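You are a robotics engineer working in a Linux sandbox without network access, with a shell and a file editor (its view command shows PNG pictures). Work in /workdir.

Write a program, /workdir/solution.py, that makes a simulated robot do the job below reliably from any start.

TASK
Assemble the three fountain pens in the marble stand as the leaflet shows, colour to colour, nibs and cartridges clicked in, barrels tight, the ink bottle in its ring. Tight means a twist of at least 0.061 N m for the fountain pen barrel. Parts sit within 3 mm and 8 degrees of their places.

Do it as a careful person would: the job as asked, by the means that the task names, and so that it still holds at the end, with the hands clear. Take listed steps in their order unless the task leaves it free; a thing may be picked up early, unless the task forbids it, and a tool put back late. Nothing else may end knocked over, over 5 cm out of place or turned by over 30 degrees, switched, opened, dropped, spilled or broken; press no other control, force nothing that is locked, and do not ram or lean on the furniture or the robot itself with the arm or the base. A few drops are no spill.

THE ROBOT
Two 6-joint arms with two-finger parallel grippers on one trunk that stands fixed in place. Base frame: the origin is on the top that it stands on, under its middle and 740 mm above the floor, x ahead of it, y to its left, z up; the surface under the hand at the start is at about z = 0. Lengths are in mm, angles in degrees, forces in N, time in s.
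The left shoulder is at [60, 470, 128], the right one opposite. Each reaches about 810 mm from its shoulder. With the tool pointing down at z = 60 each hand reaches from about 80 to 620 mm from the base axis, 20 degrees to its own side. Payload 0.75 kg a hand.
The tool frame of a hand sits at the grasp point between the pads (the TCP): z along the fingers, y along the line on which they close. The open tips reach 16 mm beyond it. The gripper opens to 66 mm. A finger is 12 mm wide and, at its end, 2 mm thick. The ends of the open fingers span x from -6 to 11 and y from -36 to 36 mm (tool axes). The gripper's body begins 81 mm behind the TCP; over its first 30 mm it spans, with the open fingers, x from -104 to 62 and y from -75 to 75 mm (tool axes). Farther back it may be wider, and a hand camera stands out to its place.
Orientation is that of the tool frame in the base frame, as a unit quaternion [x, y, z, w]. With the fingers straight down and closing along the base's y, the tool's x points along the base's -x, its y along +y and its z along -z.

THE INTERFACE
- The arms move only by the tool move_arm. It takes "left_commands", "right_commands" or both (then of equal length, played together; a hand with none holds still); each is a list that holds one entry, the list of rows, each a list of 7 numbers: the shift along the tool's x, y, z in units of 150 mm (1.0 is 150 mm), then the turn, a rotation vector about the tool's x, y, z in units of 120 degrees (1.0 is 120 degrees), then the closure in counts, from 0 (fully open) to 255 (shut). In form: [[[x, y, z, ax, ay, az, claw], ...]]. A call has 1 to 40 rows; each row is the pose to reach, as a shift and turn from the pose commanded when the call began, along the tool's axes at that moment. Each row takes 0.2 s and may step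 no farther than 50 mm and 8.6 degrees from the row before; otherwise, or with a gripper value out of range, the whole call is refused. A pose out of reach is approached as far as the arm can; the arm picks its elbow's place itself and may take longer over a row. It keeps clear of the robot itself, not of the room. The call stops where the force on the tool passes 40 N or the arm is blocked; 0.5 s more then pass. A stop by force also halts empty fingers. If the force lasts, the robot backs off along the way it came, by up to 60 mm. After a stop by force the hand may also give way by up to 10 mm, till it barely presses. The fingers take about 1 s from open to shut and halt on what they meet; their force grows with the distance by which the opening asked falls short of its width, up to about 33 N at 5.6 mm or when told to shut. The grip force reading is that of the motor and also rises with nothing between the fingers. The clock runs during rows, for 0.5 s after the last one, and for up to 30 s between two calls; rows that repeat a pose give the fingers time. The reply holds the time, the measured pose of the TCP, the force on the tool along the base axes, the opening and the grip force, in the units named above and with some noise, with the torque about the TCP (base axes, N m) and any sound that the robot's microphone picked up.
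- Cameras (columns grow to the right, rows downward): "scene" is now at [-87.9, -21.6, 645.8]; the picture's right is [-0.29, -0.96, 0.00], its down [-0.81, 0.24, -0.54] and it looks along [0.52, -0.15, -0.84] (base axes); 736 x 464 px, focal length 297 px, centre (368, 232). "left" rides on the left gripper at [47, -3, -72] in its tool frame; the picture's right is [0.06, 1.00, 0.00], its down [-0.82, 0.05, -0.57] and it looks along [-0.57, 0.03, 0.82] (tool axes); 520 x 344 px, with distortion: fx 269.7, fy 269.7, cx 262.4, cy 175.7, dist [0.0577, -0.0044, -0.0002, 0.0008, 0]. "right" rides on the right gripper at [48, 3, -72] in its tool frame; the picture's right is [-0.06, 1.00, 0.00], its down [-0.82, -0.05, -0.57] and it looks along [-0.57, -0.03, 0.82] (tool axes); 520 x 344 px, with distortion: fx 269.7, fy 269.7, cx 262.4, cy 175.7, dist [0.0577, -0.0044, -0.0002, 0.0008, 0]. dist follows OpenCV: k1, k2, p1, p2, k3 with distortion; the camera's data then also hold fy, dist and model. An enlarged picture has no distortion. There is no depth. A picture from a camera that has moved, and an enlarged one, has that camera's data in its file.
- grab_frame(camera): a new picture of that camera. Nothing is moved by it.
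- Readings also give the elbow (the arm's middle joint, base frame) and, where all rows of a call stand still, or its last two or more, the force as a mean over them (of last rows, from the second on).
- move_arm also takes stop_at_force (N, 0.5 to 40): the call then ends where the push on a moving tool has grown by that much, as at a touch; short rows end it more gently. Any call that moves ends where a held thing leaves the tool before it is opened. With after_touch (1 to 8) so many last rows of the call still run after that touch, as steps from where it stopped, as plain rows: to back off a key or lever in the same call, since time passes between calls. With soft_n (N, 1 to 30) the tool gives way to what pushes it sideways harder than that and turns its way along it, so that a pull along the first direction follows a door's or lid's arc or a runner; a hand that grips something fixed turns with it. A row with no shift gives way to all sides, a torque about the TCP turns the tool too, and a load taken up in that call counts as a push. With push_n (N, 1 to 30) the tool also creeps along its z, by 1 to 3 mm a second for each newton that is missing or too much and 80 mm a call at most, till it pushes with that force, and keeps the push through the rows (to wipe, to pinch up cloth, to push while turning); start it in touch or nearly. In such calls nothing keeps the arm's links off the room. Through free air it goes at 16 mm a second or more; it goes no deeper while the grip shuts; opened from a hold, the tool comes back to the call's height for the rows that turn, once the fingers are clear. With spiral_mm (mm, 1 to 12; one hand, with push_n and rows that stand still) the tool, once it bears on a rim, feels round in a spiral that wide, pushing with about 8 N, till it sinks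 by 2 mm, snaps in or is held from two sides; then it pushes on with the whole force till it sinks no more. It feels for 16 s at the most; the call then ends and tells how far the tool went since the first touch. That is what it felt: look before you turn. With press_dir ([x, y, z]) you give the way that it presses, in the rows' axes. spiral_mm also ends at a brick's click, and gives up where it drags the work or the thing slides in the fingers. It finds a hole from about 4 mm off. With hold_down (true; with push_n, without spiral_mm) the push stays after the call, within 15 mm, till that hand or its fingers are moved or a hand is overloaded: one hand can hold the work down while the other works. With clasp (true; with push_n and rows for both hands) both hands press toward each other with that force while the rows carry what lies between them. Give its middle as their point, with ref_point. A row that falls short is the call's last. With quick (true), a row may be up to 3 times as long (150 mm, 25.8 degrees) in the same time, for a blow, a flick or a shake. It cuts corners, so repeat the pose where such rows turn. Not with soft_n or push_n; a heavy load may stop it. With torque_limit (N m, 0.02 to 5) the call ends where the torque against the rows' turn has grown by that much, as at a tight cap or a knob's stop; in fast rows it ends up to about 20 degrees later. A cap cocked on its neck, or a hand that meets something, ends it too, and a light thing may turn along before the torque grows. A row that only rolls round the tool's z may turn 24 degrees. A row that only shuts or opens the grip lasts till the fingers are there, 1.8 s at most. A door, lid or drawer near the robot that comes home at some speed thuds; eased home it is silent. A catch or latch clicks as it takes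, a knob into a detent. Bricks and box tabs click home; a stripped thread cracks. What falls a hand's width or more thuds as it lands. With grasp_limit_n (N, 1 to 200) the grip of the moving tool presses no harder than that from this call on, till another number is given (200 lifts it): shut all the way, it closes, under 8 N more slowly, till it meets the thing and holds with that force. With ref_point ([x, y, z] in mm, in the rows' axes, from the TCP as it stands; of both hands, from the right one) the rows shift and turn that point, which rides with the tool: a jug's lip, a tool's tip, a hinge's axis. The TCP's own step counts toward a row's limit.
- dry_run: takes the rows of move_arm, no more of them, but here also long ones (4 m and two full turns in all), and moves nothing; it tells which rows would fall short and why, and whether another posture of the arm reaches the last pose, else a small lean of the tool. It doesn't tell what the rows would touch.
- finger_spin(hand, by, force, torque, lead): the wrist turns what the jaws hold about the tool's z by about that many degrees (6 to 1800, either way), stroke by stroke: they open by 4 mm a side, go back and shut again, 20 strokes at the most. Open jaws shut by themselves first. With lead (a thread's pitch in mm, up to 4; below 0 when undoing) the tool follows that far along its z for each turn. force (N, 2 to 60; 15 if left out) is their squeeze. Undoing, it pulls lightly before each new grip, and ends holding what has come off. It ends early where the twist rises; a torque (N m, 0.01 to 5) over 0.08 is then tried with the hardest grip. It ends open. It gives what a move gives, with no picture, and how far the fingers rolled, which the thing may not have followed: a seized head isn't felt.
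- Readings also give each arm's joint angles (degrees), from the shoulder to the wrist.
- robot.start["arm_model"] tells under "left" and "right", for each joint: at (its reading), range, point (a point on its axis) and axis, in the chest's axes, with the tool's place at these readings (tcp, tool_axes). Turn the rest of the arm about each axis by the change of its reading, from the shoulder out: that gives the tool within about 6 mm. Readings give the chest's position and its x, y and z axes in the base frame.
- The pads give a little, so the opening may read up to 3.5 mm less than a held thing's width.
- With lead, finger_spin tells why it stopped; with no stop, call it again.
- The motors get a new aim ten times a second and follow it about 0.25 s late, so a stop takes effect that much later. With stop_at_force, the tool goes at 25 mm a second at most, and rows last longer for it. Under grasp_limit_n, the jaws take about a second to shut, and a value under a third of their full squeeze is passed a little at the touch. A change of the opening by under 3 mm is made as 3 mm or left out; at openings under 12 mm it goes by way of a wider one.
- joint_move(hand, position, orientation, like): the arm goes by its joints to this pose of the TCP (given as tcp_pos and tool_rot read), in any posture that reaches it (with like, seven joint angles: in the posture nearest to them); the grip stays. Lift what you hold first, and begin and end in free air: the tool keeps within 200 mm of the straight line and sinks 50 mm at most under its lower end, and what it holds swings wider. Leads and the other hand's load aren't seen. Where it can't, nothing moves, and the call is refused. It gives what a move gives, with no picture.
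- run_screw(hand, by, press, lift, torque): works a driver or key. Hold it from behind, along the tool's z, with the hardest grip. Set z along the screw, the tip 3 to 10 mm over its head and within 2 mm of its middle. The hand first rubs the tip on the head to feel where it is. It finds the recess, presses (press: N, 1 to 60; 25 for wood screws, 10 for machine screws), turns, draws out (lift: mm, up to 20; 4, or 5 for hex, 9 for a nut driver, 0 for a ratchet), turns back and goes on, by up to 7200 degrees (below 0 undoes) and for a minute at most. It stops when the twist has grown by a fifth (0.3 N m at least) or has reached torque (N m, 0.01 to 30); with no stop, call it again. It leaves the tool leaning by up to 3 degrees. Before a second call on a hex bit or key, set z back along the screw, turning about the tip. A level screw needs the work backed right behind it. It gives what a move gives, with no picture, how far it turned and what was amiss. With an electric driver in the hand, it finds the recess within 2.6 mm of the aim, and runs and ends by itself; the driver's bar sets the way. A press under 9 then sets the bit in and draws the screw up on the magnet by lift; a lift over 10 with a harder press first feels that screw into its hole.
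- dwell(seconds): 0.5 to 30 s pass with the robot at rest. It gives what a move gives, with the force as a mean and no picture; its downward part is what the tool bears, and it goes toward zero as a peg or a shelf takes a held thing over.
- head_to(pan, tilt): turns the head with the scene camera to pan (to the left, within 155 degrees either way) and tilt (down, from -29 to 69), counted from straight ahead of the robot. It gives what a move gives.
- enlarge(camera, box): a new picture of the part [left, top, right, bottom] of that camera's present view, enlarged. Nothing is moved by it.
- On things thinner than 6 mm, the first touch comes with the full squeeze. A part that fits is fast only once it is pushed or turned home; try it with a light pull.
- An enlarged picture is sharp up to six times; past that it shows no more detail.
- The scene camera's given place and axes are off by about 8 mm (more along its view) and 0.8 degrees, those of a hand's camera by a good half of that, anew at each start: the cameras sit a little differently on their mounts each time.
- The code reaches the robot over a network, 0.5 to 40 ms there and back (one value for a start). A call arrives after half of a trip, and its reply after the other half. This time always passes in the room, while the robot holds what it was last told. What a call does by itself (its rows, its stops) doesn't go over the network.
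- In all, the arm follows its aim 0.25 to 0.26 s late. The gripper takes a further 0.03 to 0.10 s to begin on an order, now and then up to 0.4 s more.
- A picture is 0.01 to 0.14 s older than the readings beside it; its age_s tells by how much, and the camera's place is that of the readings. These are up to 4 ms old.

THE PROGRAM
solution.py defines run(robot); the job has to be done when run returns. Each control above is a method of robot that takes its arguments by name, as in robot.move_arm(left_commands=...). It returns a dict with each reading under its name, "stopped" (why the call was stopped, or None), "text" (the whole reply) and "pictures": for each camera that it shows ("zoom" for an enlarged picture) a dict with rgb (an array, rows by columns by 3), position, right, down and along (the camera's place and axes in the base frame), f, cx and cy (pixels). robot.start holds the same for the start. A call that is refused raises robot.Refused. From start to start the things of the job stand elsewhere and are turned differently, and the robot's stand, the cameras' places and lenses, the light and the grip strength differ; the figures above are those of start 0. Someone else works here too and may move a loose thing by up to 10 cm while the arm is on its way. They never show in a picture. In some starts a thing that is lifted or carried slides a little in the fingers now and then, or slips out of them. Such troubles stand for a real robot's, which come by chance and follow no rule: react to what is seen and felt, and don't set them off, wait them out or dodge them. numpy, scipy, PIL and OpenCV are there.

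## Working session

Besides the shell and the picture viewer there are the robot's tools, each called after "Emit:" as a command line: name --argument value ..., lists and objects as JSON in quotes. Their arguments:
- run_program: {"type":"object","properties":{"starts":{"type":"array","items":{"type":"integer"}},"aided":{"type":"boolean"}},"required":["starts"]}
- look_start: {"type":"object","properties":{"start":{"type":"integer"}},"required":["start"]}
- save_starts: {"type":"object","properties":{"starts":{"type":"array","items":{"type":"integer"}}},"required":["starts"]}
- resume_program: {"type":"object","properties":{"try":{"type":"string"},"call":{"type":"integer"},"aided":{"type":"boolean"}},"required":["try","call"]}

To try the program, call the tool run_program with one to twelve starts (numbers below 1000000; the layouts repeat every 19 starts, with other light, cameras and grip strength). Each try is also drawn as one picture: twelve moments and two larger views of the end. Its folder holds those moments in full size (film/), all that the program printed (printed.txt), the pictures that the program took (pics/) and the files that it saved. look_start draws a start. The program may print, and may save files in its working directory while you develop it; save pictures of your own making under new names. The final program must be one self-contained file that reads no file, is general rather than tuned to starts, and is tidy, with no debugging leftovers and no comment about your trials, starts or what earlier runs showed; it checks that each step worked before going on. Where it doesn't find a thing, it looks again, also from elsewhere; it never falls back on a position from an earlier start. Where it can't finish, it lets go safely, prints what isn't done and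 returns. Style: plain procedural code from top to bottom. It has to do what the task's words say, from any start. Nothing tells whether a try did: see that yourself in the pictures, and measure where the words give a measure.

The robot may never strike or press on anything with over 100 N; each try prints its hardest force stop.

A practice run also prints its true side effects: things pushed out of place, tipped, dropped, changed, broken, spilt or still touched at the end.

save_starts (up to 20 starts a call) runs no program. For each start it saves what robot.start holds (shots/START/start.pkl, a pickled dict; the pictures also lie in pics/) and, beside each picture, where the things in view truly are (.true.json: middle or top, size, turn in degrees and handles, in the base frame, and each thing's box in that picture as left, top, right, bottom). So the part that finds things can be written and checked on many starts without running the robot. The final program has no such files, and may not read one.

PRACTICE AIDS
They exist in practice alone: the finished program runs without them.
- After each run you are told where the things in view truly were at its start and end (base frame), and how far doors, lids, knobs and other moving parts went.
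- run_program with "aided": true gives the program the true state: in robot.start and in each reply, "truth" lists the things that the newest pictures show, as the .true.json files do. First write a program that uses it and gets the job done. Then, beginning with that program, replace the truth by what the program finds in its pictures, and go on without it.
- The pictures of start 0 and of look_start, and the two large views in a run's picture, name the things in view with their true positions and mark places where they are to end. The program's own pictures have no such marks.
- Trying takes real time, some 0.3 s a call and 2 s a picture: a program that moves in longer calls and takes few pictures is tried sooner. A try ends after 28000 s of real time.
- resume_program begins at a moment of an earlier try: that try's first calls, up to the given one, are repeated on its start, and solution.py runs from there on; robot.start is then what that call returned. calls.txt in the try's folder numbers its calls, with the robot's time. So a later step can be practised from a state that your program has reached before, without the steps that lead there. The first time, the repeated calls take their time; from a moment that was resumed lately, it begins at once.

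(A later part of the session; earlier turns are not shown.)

```bash
cd /workdir; cat src/f_*.py src/g_*.py src/h_*.py
```

```text
# ---------------------------------------------------------------- room to move
# A solid is a box or a rod: the inverse of its middle's pose, its half sizes, and whether it is round.

def box(pose, low, high):
    low, high = np.array(low, float), np.array(high, float)
    return inv(pose @ shift(*(low + high) / 2)), (high - low) / 2, False


def rod(pose, radius, low, high):
    return inv(pose @ shift(z=(low + high) / 2)), np.array([radius, (high - low) / 2]), True


# The table, the wall at its right end, the head's mast and the arms' bases.
FURNITURE = [box(np.eye(4), (-900, -1500, -100), (1500, 1500, 0)), box(np.eye(4), (-900, -1500, 0), (1500, -605, 1000)),
             rod(np.eye(4), 50, 0, 30), rod(turn(y=-19), 52, 0, 650),
             rod(shift(60, 470), 120, 0, 25), rod(shift(60, -470), 120, 0, 25), rod(shift(60, 470), 85, 0, 150), rod(shift(60, -470), 85, 0, 150)]


def solids_of(thing):
    pose, kind = thing['pose'], thing['kind']
    if kind == 'stand':
        sockets = [rod(pose @ shift(*place), 13.5, 0, 48) for place in SOCKETS.values()]
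        return [box(pose, (-118, -42, 0), (118, 42, SLAB_TOP)), rod(pose @ shift(*RING), 26, 0, 32), *sockets]
    if kind == 'leaflet':
        return [box(pose @ turn(y=24), (-12, -218, 0), (120, 218, 302))]
    if kind == 'holder':
        return [box(pose, (-50, -72, 0), (51, 72, 32)), box(pose, (-50, -72, 0), (-8, 72, thing['length']))]
    return [rod(pose, thing['radius'], 0, thing['length'])]


def obstacles(cell, *but):
    things = [thing for thing in cell['things'] if thing['pose'] is not None and thing['grip'] is None and not any(thing is other for other in but)]
    unseen = [box(np.eye(4), (430, -900, 0), (900, 900, 270)), box(np.eye(4), (0, -900, 0), (900, 900, 100))]
    return FURNITURE + unseen * (not things) + [solid for thing in things for solid in solids_of(thing)]


def gaps(points, solids):
    """Each point's distance from the nearest solid."""
    least = np.full(points.shape[:-1], np.inf)
    for to_local, half, is_round in solids:
        local = np.abs(apply(to_local, points))
        beyond = (np.stack([np.hypot(local[..., 0], local[..., 1]), local[..., 2]], -1) if is_round else local) - half
        least = np.minimum(least, norm(np.maximum(beyond, 0), axis=-1) + np.minimum(beyond.max(-1), 0))
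    return least


def hand_balls(width, load=None):
    """Balls (x, y, z, radius) that cover the hand and its load."""
    balls = [(x, y, z, 6) for x in np.linspace(-104, 62, 13) for y in np.linspace(-75, 75, 12) for z in (-81, -111)
             if z == -81 or x in (-104, 62) or abs(y) == 75]
    balls += [(47, 0, -76, 22), (0, 0, -140, 60), (0, 0, -200, 50)]
    for z in (16, 10, 3, -5, -14, -24, -36, -50, -65):
        a, b, c, d = finger_section(z)
        balls += [(x, side * (width / 2 + y), z, 0) for x in (a, (a + b) / 2, b) for y in (c, d) for side in (-1, 1)]
    if load:
        radius = load['radius']
        balls += [(*apply(load['grip'], (0, 0, z)), radius) for z in np.linspace(radius, load['length'] - radius, 6)]
    return np.array(balls)


def clearance(arm, poses, balls, solids):
    """The gap that each ball, the forearm and the back of the upper arm leave at each pose."""
    points = []
    for pose in poses:
        q = joints_for(arm, pose)
        elbow, wrist, _ = links(arm, q)
        back = apply(shift(*arm['shoulder']) @ turn(z=q[0]) @ turn(y=q[1]), [(-22, -52, 315), (-22, 52, 315)])
        points.append(np.vstack([apply(pose, balls[:, :3]), np.linspace(wrist, elbow, 7)[1:5], back]))
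    return gaps(np.array(points), solids) - np.r_[balls[:, 3], [45] * 4, 0, 0]


def burden(arm, poses, balls, solids):
    """How awkward poses are, by how near they come to the joints' limits, to things, and to poses that were tried in vain.
    The fingertips need the least room."""
    room = min(reserve(arm, pose) for pose in poses)
    if room < 2:
        return np.inf
    gap = (clearance(arm, poses, balls, solids) * np.r_[1 + 5 * ramp(balls[:, 2], -40, 16), [1] * 6]).min()
    again = sum(np.exp(-norm(to_twist(inv(tried) @ poses[0]) / [150, 150, 150, 40, 40, 40]) ** 2) for tried in arm['tried'])
    return 3 * ramp(room, 22, 2) ** 2 + 6 * ramp(gap, 25, 2) ** 2 + 2 * again if gap > 2 else np.inf


def is_hidden(points, eye, solids):
    """Whether most of the points lie in or behind solids, seen from an eye."""
    return (gaps(points[:, None] + unit(eye - points)[:, None] * np.arange(0, 400, 4)[:, None], solids).min(1) < 0).mean() > 0.5


def joint_path(arm, corners):
    path = []
    for a, b in zip(corners, corners[1:]):
        count = int((np.abs(b - a) / [3.5, 3, 3.5, 5, 5, 5.5]).max()) + 1
        path += [true_pose(arm, a + (b - a) * k / count, arm['error']) for k in range(1, count + 1)]
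    return path


def routes(arm, start, goal):
    """Paths from one pose to another: raised more and more at either end, and at last with the arm drawn in between them."""
    for drawn_in, (up, down) in product((False, True), sorted(product((0, 35, 70, 140, 210), repeat=2), key=sum)):
        out = [joints_for(arm, shift(z=z) @ start) for z in range(0, up + 1, 35)]
        back = [joints_for(arm, shift(z=z) @ goal) for z in range(down, -1, -35)]
        between = [np.array([q[0], -25, 95, 0, 100, q[5]]) for q in (out[-1], back[0])] * drawn_in
        yield joint_path(arm, [out[0], *np.clip(out[1:] + between + back, JOINT_RANGE[0] + [0, 0, 12, 0, 0, 0], JOINT_RANGE[1])])


def travel(cell, arm, goal):
    """Takes the tool to a pose by the first route that keeps well clear of everything, or else by the clearest."""
    start = tool_pose(cell, arm)
    balls, solids = hand_balls(opening(cell, arm), arm['load']), obstacles(cell)
    ends = clearance(arm, [start, goal], balls, solids).min(1)
    best = -np.inf, None
    for path in routes(arm, start, goal):
        gap, places = clearance(arm, path, balls, solids).min(1), np.array(path)[:, :3, 3]
        ways = [places - pose[:3, 3] for pose in (start, goal)]
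        wanted_gap = np.min([end + 0.25 * norm(way, axis=1) for end, way in zip(ends, ways)], axis=0).clip(max=35)
        wanted_height = np.min([pose[2, 3] + 0.3 * norm(way[:, :2], axis=1) for pose, way in zip((start, goal), ways)], axis=0).clip(max=170)
        spare = min((gap - wanted_gap).min() + 4, 0.2 * (places[:, 2] - wanted_height).min() + 3)
        if gap.min() > min(*ends, 4) - 2 and spare > best[0] + 1:
            best = spare, path
        if best[0] > 0:
            break
    if best[1] is None:
        raise Setback(f"the {arm['name']} arm has no clear way")
    follow(cell, arm, best[1], settle=2)


def pointing_down(place, yaw, tilt=0):
    return shift(*place) @ turn(z=yaw) @ turn(y=180 + tilt)


def park(cell, arm):
    """Takes the hand up and back to beside its own base."""
    home = pointing_down((230, 470 * arm['side'], 330), 0)
    if norm(tool_pose(cell, arm)[:3, 3] - home[:3, 3]) > 50:
        travel(cell, arm, home)
        jump(cell, arm, links(arm, joints_for(arm, home))[2])


# ---------------------------------------------------------------- finding things from afar

def wide_picture(cell, camera, focal_length):
    """One sharp picture of the middle of a camera's view, put together from four enlarged ones."""
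    whole = cell['first_pictures'][camera]
    x, y = whole['cx'], whole['cy']
    height, width = np.array(whole['rgb'].shape[:2]) * min(whole['f'] / focal_length, 0.46)
    rows = [[cell['robot'].enlarge(camera=camera, box=[float(v) for v in (left, top, left + width, top + height)])['pictures']['zoom']
             for left in (x - width, x)] for top in (y - height, y)]
    return prepare({**rows[0][0], 'rgb': np.vstack([np.hstack([shot['rgb'] for shot in row]) for row in rows])}, cell['cast'][camera])


def on_plane(picture, where, height):
    """The point at a height that a pixel shows."""
    ray = picture['pose'][:3, :3] @ np.r_[(where - picture['centre']) / picture['f'], 1]
    return picture['pose'][:3, 3] + ray * (height - picture['pose'][2, 3]) / ray[2]


def distinct(found, apart):
    """Sorts (score, pose, ...) with the best first, and leaves out what lies near a better one."""
    found = sorted(found, key=lambda entry: -entry[0])
    return [a for k, a in enumerate(found) if all(norm(a[1][:3, 3] - b[1][:3, 3]) > apart for b in found[:k])]


def flat_places(picture, height, inside, outside, yaws):
    """Where a flat pattern with bare table around it lies at a height, as (score, pose), the best first."""
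    grid = np.moveaxis(np.mgrid[-100:660:4, -540:540:4, height:height + 1], 0, -1)[:, :, 0]
    covered = sample(picture['maps'][[RED, BLUE, YELLOW, WHITE]].max(0), pixels(picture, apply(inv(picture['pose']), grid)))
    covered[gaps(grid * [1, 1, 0] + [0, 0, 20], FURNITURE[1:]) < 25] = 0
    around = np.moveaxis(np.mgrid[-260:261:4, -260:261:4, 0:1], 0, -1)[:, :, 0]
    found = []
    for yaw in yaws:
        x, y, _ = np.moveaxis(apply(turn(z=-yaw), around), -1, 0)
        plus, minus = inside(x, y), outside(x, y)
        score = cv2.filter2D(covered, -1, (plus / plus.sum() - 1.5 * minus / minus.sum()).astype(np.float32), borderType=cv2.BORDER_REPLICATE)
        place = grid[np.unravel_index(score.argmax(), score.shape)]
        found.append((score.max(), shift(*place[:2]) @ turn(z=yaw)))
    return distinct(found, 60)


def find_leaflet(picture):
    """The leaflet leans back from a straight lower edge; the hands have to keep off it."""
    def sheet(x, y):
        return (x > 0) & (x < 24) & (np.abs(y) < 210)

    def beside(x, y):
        return (x > -24) & (x < np.where(np.abs(y) > 214, 24, 0)) & (np.abs(y) < 255)

    score, pose = flat_places(picture, 0, sheet, beside, range(-45, 46, 2))[0]
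    return pose if score > 0.4 else None


def find_stand(cell, picture):
    """Finds the stand, and takes out of the picture as much of the camera's error as the stand tells."""
    stand = cell['stand']

    def slab(x, y):
        return (np.abs(x) < 114) & (np.abs(y) < 38)

    def beside(x, y):
        return (np.abs(x) < 140) & (np.abs(y) < 64) & ((np.abs(x) > 126) | (np.abs(y) > 50))

    results = []
    for (_, pose), flip in product(flat_places(picture, 14, slab, beside, range(0, 180, 4))[:3], (0, 180)):
        expected = inv(picture['pose']) @ pose @ turn(z=flip)
        start = slide_onto(picture, stand['shape'], expected, NOTHING, 20)[0]
        spread = np.diag(np.square([15, 15, 15, 1, 1, 4.0]))
        results.append(fit([(picture, stand['shape'], NOTHING)], expected, spread, start, ((8, False), (5, False), (3, False), (2, False), (1, True))))
    best = max(results, key=lambda result: result['match'])
    if best['match'] < 0.5:
        return False
    pose = picture['pose'] @ best['pose']
    ray = pose[:3, 3] - picture['pose'][:3, 3]
    correction = -ray * pose[2, 3] / ray[2]
    place = pose[:3, 3] + correction
    if stand['pose'] is not None and norm(place - stand['pose'][:3, 3]) < 8:
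        correction += stand['pose'][:3, 3] - place
    picture['pose'] = shift(*correction) @ picture['pose']
    put_thing(cell, stand, upright(shift(*correction) @ pose, 0))
    return True


def sightings(picture, part, postures, solids):
    """Where a part may be in one of these postures, as (score, pose, posture), the best first. A posture holds the part's
    pose over the origin, how deep it is sunk, and whether something known has to bear it."""
    likeness = cv2.blur(picture['maps'][part['colour']], (4, 4))
    tiles = cv2.dilate(likeness, np.ones((20, 20), np.uint8))[10::20, 10::20] > 0.6
    eye, to_camera, found = picture['pose'][:3, 3], inv(picture['pose']), []

    def under(pixel, pose, height):
        point = apply(pose, (0, 0, height))
        return shift(*on_plane(picture, pixel, point[2]) - point) @ pose

    for seed in np.argwhere(tiles)[:, ::-1] * 20 + 10:
        places = np.array([on_plane(picture, seed, height) for height in (1, 60)])
        if norm(places[1, :2] - (250, 0)) > 560 or all(is_hidden(place[None], eye, solids) for place in places):
            continue
        for posture in postures:
            pose, sunk, borne = posture
            axis = np.array([(0, 0, z) for z in np.linspace(sunk + 2, part['length'] - 2, 3)])
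            pose = under(seed, pose, max(axis[1, 2], part['middle']))
            if borne and gaps(apply(pose, axis[1:] if pose[2, 2] > 0 else axis[:2]), solids).min() > part['radius'] + 8:
                continue
            seen, score = slide_onto(picture, above(part['shape'], sunk), to_camera @ pose, NOTHING, 18)
            pose = under(pixels(picture, apply(seen, axis[1])), pose, axis[1, 2])
            if score > 0.2 and not is_hidden(apply(pose, axis), eye, solids):
                found.append((score, pose, posture))
    checked = []
    for score, pose, posture in distinct(found, 10)[:5 if len(postures) < 3 else 16]:
        tipping = 2 + lean_of(pose) / 15
        view, spread = (picture, above(part['shape'], posture[1]), NOTHING), np.diag(np.square([3, 3, 3, tipping, tipping, 20]))
        result = fit([view], to_camera @ pose, spread, to_camera @ pose, ((2, False), (1, False), (1, True)))
        checked.append((score + result['match'], pose, posture))
    return distinct(checked, 10)


def at_home(part):
    return shift(z=part['home'][0]), part['home'][1], False


def find_together(cell, picture, parts, spans):
    """The poses of upright parts that stand these distances apart, as they do in a holder."""
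    best, solids = (0, None), obstacles(cell)
    for choice in product(*[sightings(picture, part, [at_home(part)], solids) for part in parts]):
        poses = [entry[1] for entry in choice]
        misfits = np.abs(np.subtract(spans_of(poses), spans))
        best = max(best, (sum(entry[0] - 0.7 for entry in choice) - misfits.sum() / 20, poses), key=lambda entry: entry[0])
    return best[1]


def spans_of(poses):
    return sorted(norm(a[:2, 3] - b[:2, 3]) for a, b in combinations(poses, 2))


def add_holder(cell, picture, row, height):
    """A holder has two rows of three holes; its parts stand in one, and the other is darker than the table."""
    places = np.array([part['pose'][:3, 3] for part in row]) * [1, 1, 0]
    along = np.linalg.svd(places - places.mean(0))[2][0]
    poses = [shift(*places.mean(0)) @ turn(z=heading_of(along) + side) @ shift(x=29) for side in (-90, 90)]
    holes = [pixels(picture, apply(inv(picture['pose']) @ pose, [(30, y, 32) for y in (-45, 0, 45)])) for pose in poses]
    darkest = cv2.erode(picture['rgb'].min(2), np.ones((9, 9), np.uint8))
    holder = new_thing('holder', length=height, pose=poses[sample(darkest, np.array(holes)).max(1).argmin()])
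    cell['things'].append(holder)
    return holder


def survey(cell, picture):
    """Looks in a picture for the parts whose places are not known yet."""
    for kind, height in (('barrel', 32), ('cartridge', 32), ('nib', 54)):
        row = [part for part in cell['parts'] if part['kind'] == kind and part['pose'] is None]
        poses = len(row) == 3 and find_together(cell, picture, row, (45, 45, 90))
        if poses:
            for part, pose in zip(row, poses):
                part['pose'] = pose
            holders = [thing for thing in cell['things'] if thing['kind'] == 'holder' and thing['length'] == height]
            holder = holders[0] if holders else add_holder(cell, picture, row, height)
            for part in row:
                part['on'] = holder
    for part in cell['parts']:
        if part['kind'] in ('cap', 'bottle') and part['pose'] is None:
            part['pose'] = (find_together(cell, picture, [part], ()) or [None])[0]


# ---------------------------------------------------------------- choosing a hand and a grasp

TILTS = (0, -15, -30, -42, 15, 30, -54, 54, -66, 66, -78, -90)
OUT_OF_REACH, CRAMPED = 30, 45


def grasp_pose(part, around, tilt):
    """Where the tool takes a part: turned around its axis and tilted from it, the fingertips no lower than what it lies on."""
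    held = part['pose'] @ turn(z=around) @ shift(z=part['hold'])
    pose = held @ turn(y=180 + tilt) @ shift(-3, 0, -10)
    return shift(z=max(0, held[2, 3] - part['width'] / 2 - apply(pose, [(-1.2, 0, 16), (8.7, 0, 16)])[:, 2].min()) * lies(part)) @ pose


def ways_around(part, tilt):
    """The sides from which the fingers can take a part: any or a cap's flats if it stands, from above if it lies."""
    if lies(part):
        return [heading_of(part['pose'][2, :2]) + (180 if tilt < 0 else 0)]
    return range(30, 360, 60) if part['kind'] == 'cap' else range(0, 360, 15)


def lift_of(part):
    """How far a part has to be lifted to come clear of what it stands in or on."""
    return 12 + max(part['sunk'], part['on']['pose'][2, 3] + part['on']['length'] - part['pose'][2, 3] if part['on'] else 0)


def gape_for(part):
    """How wide the fingers are opened to go around a part."""
    return part['width'] + (10 if lies(part) else 18)


def pick_burden(arm, part, grasp, solids):
    """How awkward a grasp is. In the last resort the fingertips have to find their way in beside a loose part."""
    if reserve(arm, shift(z=lift_of(part)) @ grasp) < 2:
        return np.inf
    balls = hand_balls(gape_for(part))
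    cost = burden(arm, [shift(z=4 * lies(part)) @ grasp, grasp @ shift(z=-50)], balls, solids)
    if cost == np.inf and part['on'] is None:
        return CRAMPED + burden(arm, [grasp @ shift(z=-13), grasp @ shift(z=-50)], balls, solids)
    return cost


def best_turn(arm, part, grip, seat, solids):
    """How awkward it is to put a part in at the best turn about the seat's axis, and that turn. The camera has to see the seat."""
    if (seat @ inv(grip) @ arm['mount'])[2, 2] > (0.25 if part['kind'] in ('cap', 'bottle') else 0.05):
        return np.inf, 0
    balls, options = hand_balls(part['width'] + 12), []
    for yaw in range(0, 360, 60 if part['kind'] == 'cap' else 15):
        tool = seat @ turn(z=yaw) @ inv(grip)
        options.append((burden(arm, [tool, shift(z=part['entry'] + 15) @ tool, tool @ shift(z=-30)], balls, solids), yaw))
    return min(options)


def choose_grasp(cell, part, arms, solids):
    """How awkward the easiest way to take a part and put it in is, and the hand, side and tilt for it.
    Where no grasp serves for both, it is the easiest way to take the part at all."""
    best = np.inf, None
    for tilt, arm in product(TILTS, arms):
        cost = abs(tilt) / 15 + (tilt > 0) + 0.5 * (arm is not cell['arm']) + 0.5 * min(len(arm['tried']), 6)
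        if cost < best[0]:
            picking, around = min((pick_burden(arm, part, grasp_pose(part, around, tilt), solids), around) for around in ways_around(part, tilt))
            if cost + picking < best[0]:
                grip = inv(grasp_pose(part, around, tilt)) @ part['pose']
                total = cost + picking + min(best_turn(arm, part, grip, seat_of(cell, part), solids)[0], OUT_OF_REACH)
                best = min(best, (total, (arm, around, tilt)), key=lambda entry: entry[0])
    return best
```

```bash
cd /workdir; cat src/i_*.py src/k_*.py
```

```text
# ---------------------------------------------------------------- getting a hand ready

def stand_views(cell, arm):
    """Four poses, as unlike each other as the arm allows, from which its camera sees the stand."""
    stand, balls, solids = cell['stand']['pose'], hand_balls(66), obstacles(cell)
    heading, views = heading_of(stand[:3, 3] - arm['shoulder']), []
    for distance, tilts in ((125, (5, -20)), (125, (-35,)), (190, (-20, -35)), (260, (-35, -45))):
        if len(views) < 10:
            poses = [pointing_down(apply(stand, (x, 0, SLAB_TOP)), heading + yaw, tilt) @ shift(30, 0, -distance)
                     for x, yaw, tilt in product((-45, 0, 45), (-70, -35, 0, 35, 70), tilts)]
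            views += [pose for pose in poses if reserve(arm, pose) > 6 and clearance(arm, [pose], balls, solids).min() > 35]
    if len(views) < 4:
        raise Setback(f"the {arm['name']} hand cannot get a view of the stand")
    best = [min(views, key=lambda pose: np.abs(joints(arm, pose)[3::2]).sum())]
    while len(best) < 4:
        best.append(max(views, key=lambda pose: min(norm(to_twist(inv(other) @ pose)) for other in best)))
    return best


def calibrate(cell, arm):
    """Finds the arm's error: with it, all views show the stand flat on the table and where it was seen before."""
    stand, sights = cell['stand'], []
    first = upright(stand['pose'], 0)
    doubt, guesses = (14, 14, 9, 3, 3, 4), [first @ shift(x=-30), first @ shift(x=30)]
    scatter = np.diag(np.square([0.4, 0.4, 0.5, 0.25, 0.2, 0.2]))

    def misses(unknown):
        found = [unknown / [1, 1, 1, 2.5, 2.5, 2.5, 14, 10, 3, 2]]
        for sight in sights:
            seen = true_pose(arm, sight['joints'], unknown[:9]) @ arm['mount'] @ sight['pose']
            found.append(np.linalg.solve(np.linalg.cholesky(sight['spread'] + scatter), to_twist(inv(first @ turn(z=unknown[9])) @ seen)))
        return np.concatenate(found)

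    set_jaws(cell, arm, 66)
    for view in stand_views(cell, arm):
        travel(cell, arm, view)
        sights.append(look(cell, arm, stand, doubt, guesses))
        solution = least_squares(misses, np.zeros(10))
        arm['error'], doubt, guesses = solution.x[:9], (6, 6, 4, 2, 2, 2), ()
        put_thing(cell, stand, first @ turn(z=solution.x[9]))
    if np.abs(solution.fun[10:]).max() > 6:
        raise Setback('the views of the stand disagree')


def make_ready(cell, arm):
    """Clears the other arm away. Before an arm's first work, measures its camera and its joints."""
    for other in cell['arms']:
        if other is not arm or not arm['ready']:
            park(cell, other)
    cell['arm'] = arm
    if not arm['ready']:
        if not find_mount(cell, arm):
            travel(cell, arm, shift(y=-70 * arm['side']) @ tool_pose(cell, arm))
            if not find_mount(cell, arm):
                raise Setback(f"the {arm['name']} camera does not show the fingers clearly")
        calibrate(cell, arm)
        arm['ready'] = True


# ---------------------------------------------------------------- searching

def head_picture(cell, pan, tilt):
    """A picture of the table with the arms out of the way, or None if it does not show the stand."""
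    for arm in cell['arms']:
        park(cell, arm)
    command(cell, 'head_to', pan=pan, tilt=tilt)
    picture = wide_picture(cell, 'scene', 1000)
    if not find_stand(cell, picture):
        return None
    if cell['leaflet']['pose'] is None:
        cell['leaflet']['pose'] = find_leaflet(picture)
    return picture


def go_and_watch(cell, spot, distances, *but):
    """Takes a hand to where its camera has a free view of a spot, along the spot's z if that is level. Gives that hand, or None."""
    balls, solids, best = hand_balls(66), obstacles(cell, *but), (np.inf, None, None)
    for distance, arm, yaw, tilt in product(distances, cell['arms'], range(0, 360, 30), (15, 0, -15, -30)):
        pose = pointing_down(spot[:3, 3], yaw, tilt) @ shift(*-apply(arm['mount'], (0, 0, distance)))
        cost = distance / 50 + abs(tilt) / 30 + 2 * abs(turn(z=yaw)[:3, 1] @ spot[:3, 2]) + (arm is not cell['arm']) + 2 * (not arm['ready'])
        if cost < best[0]:
            cost += burden(arm, [pose], balls, solids)
            cost += 10 * (cost < best[0] and is_hidden(spot[None, :3, 3], apply(pose, arm['mount'][:3, 3]), solids))
            best = min(best, (cost, arm, pose), key=lambda entry: entry[0])
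    _, arm, pose = best
    if arm:
        make_ready(cell, arm)
        set_jaws(cell, arm, 66)
        travel(cell, arm, pose)
    return arm


def lookouts(cell, near=None):
    """Pictures of the table: from the head, then from the hands, beginning near a place, and from the head turned aside."""
    yield head_picture(cell, 0, 66)
    places = [np.array(place) for place in product((150, 370), (-300, -100, 100, 300))]
    if near is not None:
        places = [near] * 3 + sorted(places, key=lambda place: norm(place - near))
    for place in places if cell['stand']['pose'] is not None else []:
        arm = go_and_watch(cell, shift(*place, 60), (280,))
        if arm:
            arm['tried'].append(tool_pose(cell, arm))
            yield {**wide_picture(cell, arm['name'], 620), 'pose': tool_pose(cell, arm) @ arm['mount']}
    for pan in (-40, 40):
        yield head_picture(cell, pan, 56)


def find_everything(cell):
    for picture in filter(None, lookouts(cell)):
        survey(cell, picture)
        if all(part['pose'] is not None for part in cell['parts']):
            break
    if cell['stand']['pose'] is None:
        raise Setback('the stand is nowhere to be seen')


def examine(cell, part):
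    """Measures from close by a part that was seen from afar, also which way round it lies. Tells whether it is there."""
    middle = shift(z=part['middle'])
    arm = go_and_watch(cell, part['pose'] @ middle, (150, 210), part)
    if arm:
        doubt = (8, 7, 7, 10, 14, 5) if lies(part) else (8, 8, 6, 6, 6, 30 if part['kind'] == 'cap' else 1)
        with suppress(Setback):
            if look(cell, arm, part, doubt, [part['pose'] @ middle @ turn(y=180) @ inv(middle)] * int(lies(part)))['match'] > 0.6:
                return True
        arm['tried'].append(tool_pose(cell, arm))
    return False


def fallen_postures(part):
    """A part may lie on the table, the stand or a holder, or lean against one with either end up."""
    def posture(height, lean, yaw):
        rise = part['radius'] * np.sin(np.radians(lean)) - part['length'] * min(np.cos(np.radians(lean)), 0)
        return shift(z=height + rise) @ turn(z=yaw) @ turn(y=lean), 0, True

    return [posture(height, lean, yaw) for height, lean in ((0, 90), (SLAB_TOP, 90), (32, 90), (0, 52), (0, 128)) for yaw in range(0, 360, 15)]


def find_part(cell, part):
    """Searches for a part that has been moved or has fallen: it may stand as it did, stand in its seat, or lie somewhere."""
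    before, holder = part['pose'], part['on'] if part['on'] and part['on']['kind'] == 'holder' else None
    near = None if before is None else apply(before, (0, 0, part['middle']))[:2]
    home, in_seat = at_home(part), (shift(z=part['seat'][0]), part['seat'][1], True)

    def promise(sighting):
        score, pose, _ = sighting
        failures = sum(norm(to_twist(inv(sought) @ pose)[:3]) < 12 for sought in part['sought'])
        return score - 0.3 * failures - (0 if near is None else 0.3 * ramp(norm(pose[:2, 3] - near), 150, 500))

    for picture in filter(None, lookouts(cell, near)):
        for postures, least in (([home, in_seat], 1.0), (fallen_postures(part), 0.85)):
            best = max(sightings(picture, part, postures, obstacles(cell, part)), key=promise, default=None)
            if best and promise(best) > least:
                _, pose, posture = best
                part.update(pose=pose, sunk=posture[1], on=target_of(cell, part) if posture is in_seat else None)
                if examine(cell, part):
                    if holder and posture is home:
                        put_thing(cell, holder, shift(*(part['pose'] - before)[:3, 3]) @ holder['pose'])
                        part['on'] = holder
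                    return
    raise Setback(f'the {name_of(part)} is nowhere to be seen')


def find_again(cell, thing):
    """What is fast in the stand is found along with the stand."""
    if not thing['fast']:
        find_part(cell, thing)
    elif not any(head_picture(cell, pan, tilt) for pan, tilt in ((0, 66), (-30, 56), (30, 56))):
        raise Setback('the stand is nowhere to be seen')
    cell['missing'] = None


# ---------------------------------------------------------------- the job

def new_cell(robot):
    start = robot.start
    parts = [new_thing(kind, colour) for kind in ('cap', 'nib', 'cartridge', 'barrel') for colour in COLOURS] + [new_thing('bottle', BLACK)]
    stand, leaflet = new_thing('stand', shape=stand_shape(), fast=True), new_thing('leaflet')
    return {'robot': robot, 'now': start, 'first_pictures': start['pictures'], 'arms': [new_arm(name, start) for name in ('left', 'right')], 'arm': None,
            'stand': stand, 'leaflet': leaflet, 'parts': parts, 'things': [stand, leaflet, *parts], 'pens': {}, 'missing': None, 'upset': False,
            'cast': {camera: colour_cast(shot) for camera, shot in start['pictures'].items()}}


def back_off(cell, arm):
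    """Gets a hand, and its load, away from whatever it was working on."""
    part, tool = arm['load'], tool_pose(cell, arm)
    arm['tried'] += [tool] * (arm is cell['arm'])
    if part and not holds(cell, arm):
        part.update(pose=shift(*tool[:2, 3]), grip=None, on=None, sunk=0)
        cell['missing'], arm['load'] = part, None
    elif part and part['fast']:
        let_go(cell, arm)
    elif part:
        part.update(on=None, sunk=0, fumbles=part['fumbles'] + 1)
    with suppress(Setback):
        relax(cell, arm)
        if arm['load']:
            move(cell, arm, shift(z=np.clip(145 - (tool @ part['grip'])[2, 3], 0, 60)) @ tool, 7)
        elif tool[2, 3] < 220:
            set_jaws(cell, arm, max(opening(cell, arm) + 8, 26))
            move(cell, arm, tool_pose(cell, arm) @ shift(z=-45), 7)
    jump(cell, arm, resting_aim(cell, arm))


def persist(cell, name, step, *arguments):
    """Does a step, and after a setback backs off and does what remains of it. Tells whether it got done."""
    for arm in cell['arms']:
        arm['tried'] = []
    for _ in range(10):
        try:
            if cell['upset']:
                command(cell, 'dwell', seconds=1)
                for arm in cell['arms']:
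                    back_off(cell, arm)
                cell['upset'] = False
            step(cell, *arguments)
            return True
        except (Setback, cell['robot'].Refused) as setback:
            print(f'{name}: {setback}')
            cell['upset'] = True
    return False


def assemble(cell, part):
    if part['pose'] is None or cell['missing']:
        find_again(cell, cell['missing'] or part)
    if not is_in(cell, part):
        if part['grip'] is None:
            fetch(cell, part)
        put_in(cell, cell['arm'])
    target = target_of(cell, part)
    part.update(on=target, sunk=part['seat'][1])
    if part['kind'] == 'barrel':
        tighten(cell, part)
    if part['kind'] == 'cap':
        cell['pens'][part['colour']] = part
    if part['kind'] in CLICKING:
        rise = part['seat'][0] - target['seat'][0]
        target.update(shape=joined([target['shape'], placed(part['shape'], shift(z=rise))]), length=rise + part['length'])
        cell['things'] = [thing for thing in cell['things'] if thing is not part]
    part['fast'] = True


def clear_hands(cell):
    """Sets down what a hand still holds, and takes both hands away."""
    for arm in cell['arms']:
        if arm['load']:
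            set_down(cell, arm)
        park(cell, arm)
    cell['missing'] = None


def run(robot):
    cell, undone = new_cell(robot), []
    found = persist(cell, 'looking round', find_everything)
    for part in cell['parts']:
        if not found or any(other['colour'] == part['colour'] for other in undone):
            undone.append(part)
        elif not persist(cell, name_of(part), assemble, part):
            undone.append(part)
            persist(cell, 'clearing the hands', clear_hands)
    persist(cell, 'clearing the hands', clear_hands)
    print('Not done: ' + ', '.join(map(name_of, undone)) if undone else 'The three pens and the bottle are in the stand.')
```

```bash
cd /workdir; cat src/j_*.py
```

```text
# ---------------------------------------------------------------- taking a part

def go_and_see(cell, arm, part, grasp):
    """Goes to where the hand sees a part from 50 mm short of the grasp, and measures it."""
    set_jaws(cell, arm, gape_for(part) + (8 if lies(part) else 18))
    travel(cell, arm, grasp @ shift(z=-50))
    look(cell, arm, part, (8, 8, 3, 2, 2, 30 if part['kind'] == 'cap' else 1))


def close_in(cell, arm, part, grasp_of):
    """Brings the open fingers around a part, with a close look on the way."""
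    set_jaws(cell, arm, gape_for(part))
    travel(cell, arm, grasp_of() @ shift(z=-42))
    move(cell, arm, grasp_of() @ shift(z=-24), 8)
    look(cell, arm, part, (1.5, 1.5, 1.5, 1.5, 1.5, 3 if part['kind'] == 'cap' else 0.5))
    move(cell, arm, grasp_of() @ shift(z=-15), 5)
    if creep(cell, arm, grasp_of(), 15 * grasp_of()[:3, 2]) > 4:
        raise Setback('something is in the way of the fingers')


def shut_on(cell, arm, part, force):
    if not part['width'] - 3.5 < set_jaws(cell, arm, 0, grasp_limit_n=force) < part['width'] + 3.5:
        raise Setback('the fingers did not close on it')


def plan_grasp(cell, part, arms):
    plan = choose_grasp(cell, part, arms, obstacles(cell, part))[1]
    if plan is None:
        cell['missing'] = part
        raise Setback('the fingers cannot get at it')
    return plan


def fetch(cell, part):
    """Takes a part and lifts it clear."""
    arm, around, tilt = plan_grasp(cell, part, cell['arms'])
    make_ready(cell, arm)
    go_and_see(cell, arm, part, grasp_pose(part, around, tilt))
    _, around, tilt = plan_grasp(cell, part, [arm])
    close_in(cell, arm, part, lambda: grasp_pose(part, around, tilt))
    grasp, lift = grasp_pose(part, around, tilt), lift_of(part)
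    off = apply(inv(tool_pose(cell, arm)), grasp[:3, 3])
    shut_on(cell, arm, part, 200)
    part.update(grip=shift(off[0], 0, off[2]) @ inv(grasp) @ part['pose'], on=None, sunk=0, sought=[], fumbles=0)
    arm['load'] = part
    move(cell, arm, shift(z=lift) @ tool_pose(cell, arm), 5)


def let_go(cell, arm):
    """Takes off the push, opens the fingers and draws them back."""
    part = arm['load']
    relax(cell, arm)
    part['pose'], part['grip'], arm['load'] = tool_pose(cell, arm) @ part['grip'], None, None
    set_jaws(cell, arm, part['width'] + 14)
    move(cell, arm, tool_pose(cell, arm) @ shift(z=-35), 7)


def set_down(cell, arm):
    """Sets the load on a free spot of the table, turned so that it is easy to take from there to its seat."""
    part, solids, balls = arm['load'], obstacles(cell), hand_balls(arm['load']['width'] + 14)
    held = tool_pose(cell, arm) @ part['grip']
    ends = apply(held, [(0, 0, 0), (0, 0, part['length'])])
    resting = shift(*-ends.mean(0)[:2], part['radius'] * np.sin(np.radians(lean_of(held))) - ends[:, 2].min()) @ held
    spots = [(min(gaps(np.array([x, y, 20]), solids[1:]), 90) - np.hypot(x - 250, y) / 20, shift(x, y)) for x in range(80, 441, 30) for y in range(-330, 331, 30)]
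    best = np.inf, None
    for (room, spot), yaw in product(distinct(spots, 45)[:10], range(0, 360, 30)):
        pose = spot @ turn(z=yaw) @ resting
        tool = pose @ inv(part['grip'])
        cost = burden(arm, [shift(z=5) @ tool, shift(z=40) @ tool], balls, solids) + 8 * ramp(room, 70, 30)
        if cost < best[0] and best[0] > 12:
            cost += min(choose_grasp(cell, {**part, 'pose': pose}, cell['arms'], solids)[0], 2 * OUT_OF_REACH)
            best = min(best, (cost, tool), key=lambda entry: entry[0])
    if best[1] is None:
        raise Setback('there is no room to set it down')
    travel(cell, arm, shift(z=30) @ best[1])
    creep(cell, arm, shift(z=-4) @ best[1], np.array([0, 0, -34]))
    cell['missing'] = part
    let_go(cell, arm)


# ---------------------------------------------------------------- putting a part in

def view_of(cell, arm, target, pose):
    """How much of a target's outline the camera sees from a tool pose; what lies near the load's lower end counts most."""
    frame = {'f': HAND_F, 'centre': HAND_CENTRE, 'rgb': np.empty((344, 520, 0))}
    seen = inv(pose @ arm['mount']) @ target['pose']
    marks = in_picture(frame, outline(above(target['shape'], target['sunk']), seen, in_the_way(cell, arm, pose, target)), seen, False)
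    mouth = apply(seat_of(cell, arm['load']), (0, 0, arm['load']['entry']))
    return marks['weight'] @ (0.2 + (norm(apply(target['pose'], marks['point']) - mouth, axis=1) < 40))


def side_view(cell, arm, target, hover):
    """A pose beside the hovering one, and no farther from it than need be, from which the camera sees the target well."""
    balls, solids = hand_balls(opening(cell, arm), arm['load']), obstacles(cell)
    least_gap, best = min(5, clearance(arm, [hover], balls, solids).min() - 1), (0, hover)
    for radius, yaw in [(0, 0), *product((16, 26, 50, 80), range(0, 360, 45))]:
        pose = turn(z=yaw) @ shift(radius, 0, 4) @ turn(z=-yaw) @ hover
        if (radius < 50 or best[0] < 90) and reserve(arm, pose) > 2 and clearance(arm, straight(hover, pose, 15), balls, solids).min() > least_gap:
            best = max(best, (view_of(cell, arm, target, pose) / (1 + radius / 150), pose), key=lambda entry: entry[0])
    return best[1]


def look_at_target(cell, arm, target, touched):
    """Measures what is to take the load. A pen that the load has touched may hang on it; it is then to go down with it."""
    look(cell, arm, target, (4, 4, 2, 1, 1, 2), [shift(z=11) @ target['pose']] * (touched and target is not cell['stand']))
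    rise = target['pose'][2, 3] - target['seat'][0]
    if rise > 6:
        put_thing(cell, target, shift(z=-rise) @ target['pose'])


def height_over(cell, arm, seat):
    return (inv(seat) @ tool_pose(cell, arm) @ arm['load']['grip'])[2, 3]


def is_down(cell, arm, seat):
    """Whether the load is past the rim of what takes it."""
    return arm['load']['fast'] or height_over(cell, arm, seat) < (3.5 if arm['load']['kind'] in ('cap', 'bottle') else 7)


def lower(cell, arm, seat, start):
    """Lowers the load from a height over its seat with a light push, and wriggles it where it catches on a rim."""
    grip = arm['load']['grip']
    move(cell, arm, seat @ shift(z=start) @ inv(grip), 5)
    creep(cell, arm, seat @ shift(z=-3) @ inv(grip), -(start + 3) * seat[:3, 2], grip[:3, 3])
    for angle in (8, 16, 8):
        if not is_down(cell, arm, seat):
            play(cell, arm, [arm['aim'] @ turn(z=angle * share) for share in (0.5, 1, 0.5, 0, -0.5, -1, -0.5, 0)])


def push(cell, arm, seat, force):
    """Pushes the load straight toward its seat."""
    grip = arm['load']['grip']
    press(cell, arm, seat @ shift(z=height_over(cell, arm, seat)) @ inv(grip), grip[:3, 3], -force * seat[:3, 2])


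def click_in(cell, arm, seat):
    """Pushes harder and harder until the load is heard to snap in."""
    for force in (8, 12, 16, 20, 25):
        if not arm['load']['fast']:
            push(cell, arm, seat, force)
    if not arm['load']['fast']:
        raise Setback('it did not click in')


def is_in(cell, part):
    """Whether a part has clicked in or, if it is not one that clicks, was last seen in its seat."""
    if part['fast'] or part['kind'] in CLICKING or part['grip'] is not None:
        return part['fast']
    off = inv(seat_of(cell, part)) @ part['pose']
    return norm(off[:2, 3]) < 8 and abs(off[2, 3]) < (7 if part['kind'] == 'barrel' else 4) and lean_of(off) < 8


def put_in(cell, arm):
    """Carries the load to its seat and puts it in. Where it lands on a rim, lifts it, looks and aims again."""
    part, target = arm['load'], target_of(cell, arm['load'])
    put_thing(cell, target, upright(target['pose'], target['seat'][0], target['length']))
    cost, yaw = best_turn(arm, part, part['grip'], seat_of(cell, part), obstacles(cell))
    if cost == np.inf or part['fumbles'] > 2:
        set_down(cell, arm)
        raise Setback('it has to be taken anew')
    top = start = part['entry'] + 13
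    for count, (ahead, aside) in enumerate(((0, 0), (0, 0), (-1, 0), (0, 1), (0, -1), (1, 0))):
        if count and view_of(cell, arm, target, tool_pose(cell, arm)) < 25:
            move(cell, arm, shift(z=top - start) @ tool_pose(cell, arm), 5)
            start = top
        if start == top:
            travel(cell, arm, side_view(cell, arm, target, seat_of(cell, part) @ turn(z=yaw) @ shift(z=top) @ inv(part['grip'])))
        look_at_target(cell, arm, target, count > 0)
        look_at_load(cell, arm)
        seat = shift(*tool_pose(cell, arm)[:2, :2] @ (ahead, aside)) @ seat_of(cell, part) @ turn(z=yaw)
        lower(cell, arm, seat, start)
        if is_down(cell, arm, seat):
            break
        start = height_over(cell, arm, seat) + 9
        relax(cell, arm)
        move(cell, arm, shift(z=9) @ tool_pose(cell, arm), 3)
    else:
        raise Setback(f'it stuck {start - 9:.0f} mm above its seat')
    if part['kind'] in CLICKING:
        click_in(cell, arm, seat)
    part.update(on=target, sunk=part['seat'][1])
    let_go(cell, arm)
    look(cell, arm, part, (2, 2, 3, 1, 1, 3))
    if not is_in(cell, part):
        raise Setback('it is not down on its seat')


# ---------------------------------------------------------------- screwing a barrel on

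TIGHT, WRIST_FRICTION = 0.061, 0.045  # N m
THREAD = 1080  # degrees from the thread's start to its end, at 1 mm a turn


def choose_stroke(cell, barrel):
    """The hand, tilt and clockwise angles of a long stroke round the barrel, as nearly from above as the arms reach."""
    balls, solids, best = hand_balls(barrel['width'] + 12), obstacles(cell, barrel), (0, None)
    for tilt, arm in product((0, -8, -16, -28), cell['arms']):
        poses = [grasp_pose(barrel, -angle, tilt) for angle in range(0, 360, 5)]
        free = [min(reserve(arm, pose), reserve(arm, pose @ shift(z=-50)) + 6) > 10 for pose in poses] & (clearance(arm, poses, balls, solids).min(1) > 4)
        for first in range(72):
            count = np.r_[np.roll(free, -first)[:61], False].argmin()
            worth = count * (1 + tilt / 50) * (1.3 if arm is cell['arm'] else 1)
            if count > 10 and worth > best[0]:
                best = worth, (arm, tilt, 5 * np.arange(first, first + count))
    return best[1]


def twist(cell, arm, path):
    """Turns the hand along a path. Gives the torque that it then holds about its own axis, in N m:
    the mean of the reading and of what the wrist's lag behind its command tells."""
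    follow(cell, arm, path)
    lag = np.radians(joints(arm, arm['aim'])[5] - present_joints(cell, arm)[5])
    return (STIFFNESS[5] * lag - tool_pose(cell, arm)[:3, 2] @ cell['now'][arm['name'] + '_torque']) / 2


def stroke(cell, arm, barrel, path):
    """Turns a held barrel along a path in steps of 5 degrees, two at a time near the thread's end, and tells whether it has
    come tight: past that end the wrist then holds, at four steps, the torque asked on top of its own friction."""
    done, high = 0, 0
    while done < len(path) and high < 4:
        piece = path[done:done + (2 if barrel['turned'] > THREAD - 45 else 8)]
        torque = twist(cell, arm, piece)
        done += len(piece)
        barrel['turned'] += 5 * len(piece)
        high += torque > TIGHT + WRIST_FRICTION and barrel['turned'] > THREAD
    return high == 4


def tighten(cell, barrel):
    """Turns a barrel, stroke by stroke, until it is tight, and checks that it has gone all the way down."""
    put_thing(cell, barrel, upright(barrel['pose'], barrel['pose'][2, 3], barrel['length'] / 2))
    plan = choose_stroke(cell, barrel)
    if plan is None:
        raise Setback('no hand can turn it')
    arm, tilt, angles = plan
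    make_ready(cell, arm)
    go_and_see(cell, arm, barrel, grasp_pose(barrel, -angles[0], tilt))
    close_in(cell, arm, barrel, lambda: grasp_pose(barrel, -angles[0], tilt))
    for turned in range(0, 1900, angles[-1] - angles[0]):
        path = [shift(z=-min(THREAD, turned + angle - angles[0]) / 360) @ grasp_pose(barrel, -angle, tilt) for angle in angles]
        shut_on(cell, arm, barrel, 28)
        barrel['fast'] = True
        tight = stroke(cell, arm, barrel, path)
        set_jaws(cell, arm, barrel['width'] + 12)
        if tight:
            break
        follow(cell, arm, path[::-1])
        move(cell, arm, path[0])
    relax(cell, arm)
    move(cell, arm, tool_pose(cell, arm) @ shift(z=-40), 7)
    look(cell, arm, barrel, (2, 2, 3, 1, 1, 1))
    if not tight or barrel['pose'][2, 3] > barrel['seat'][0] + 5:
        raise Setback('it did not come tight at the end of its thread')
```

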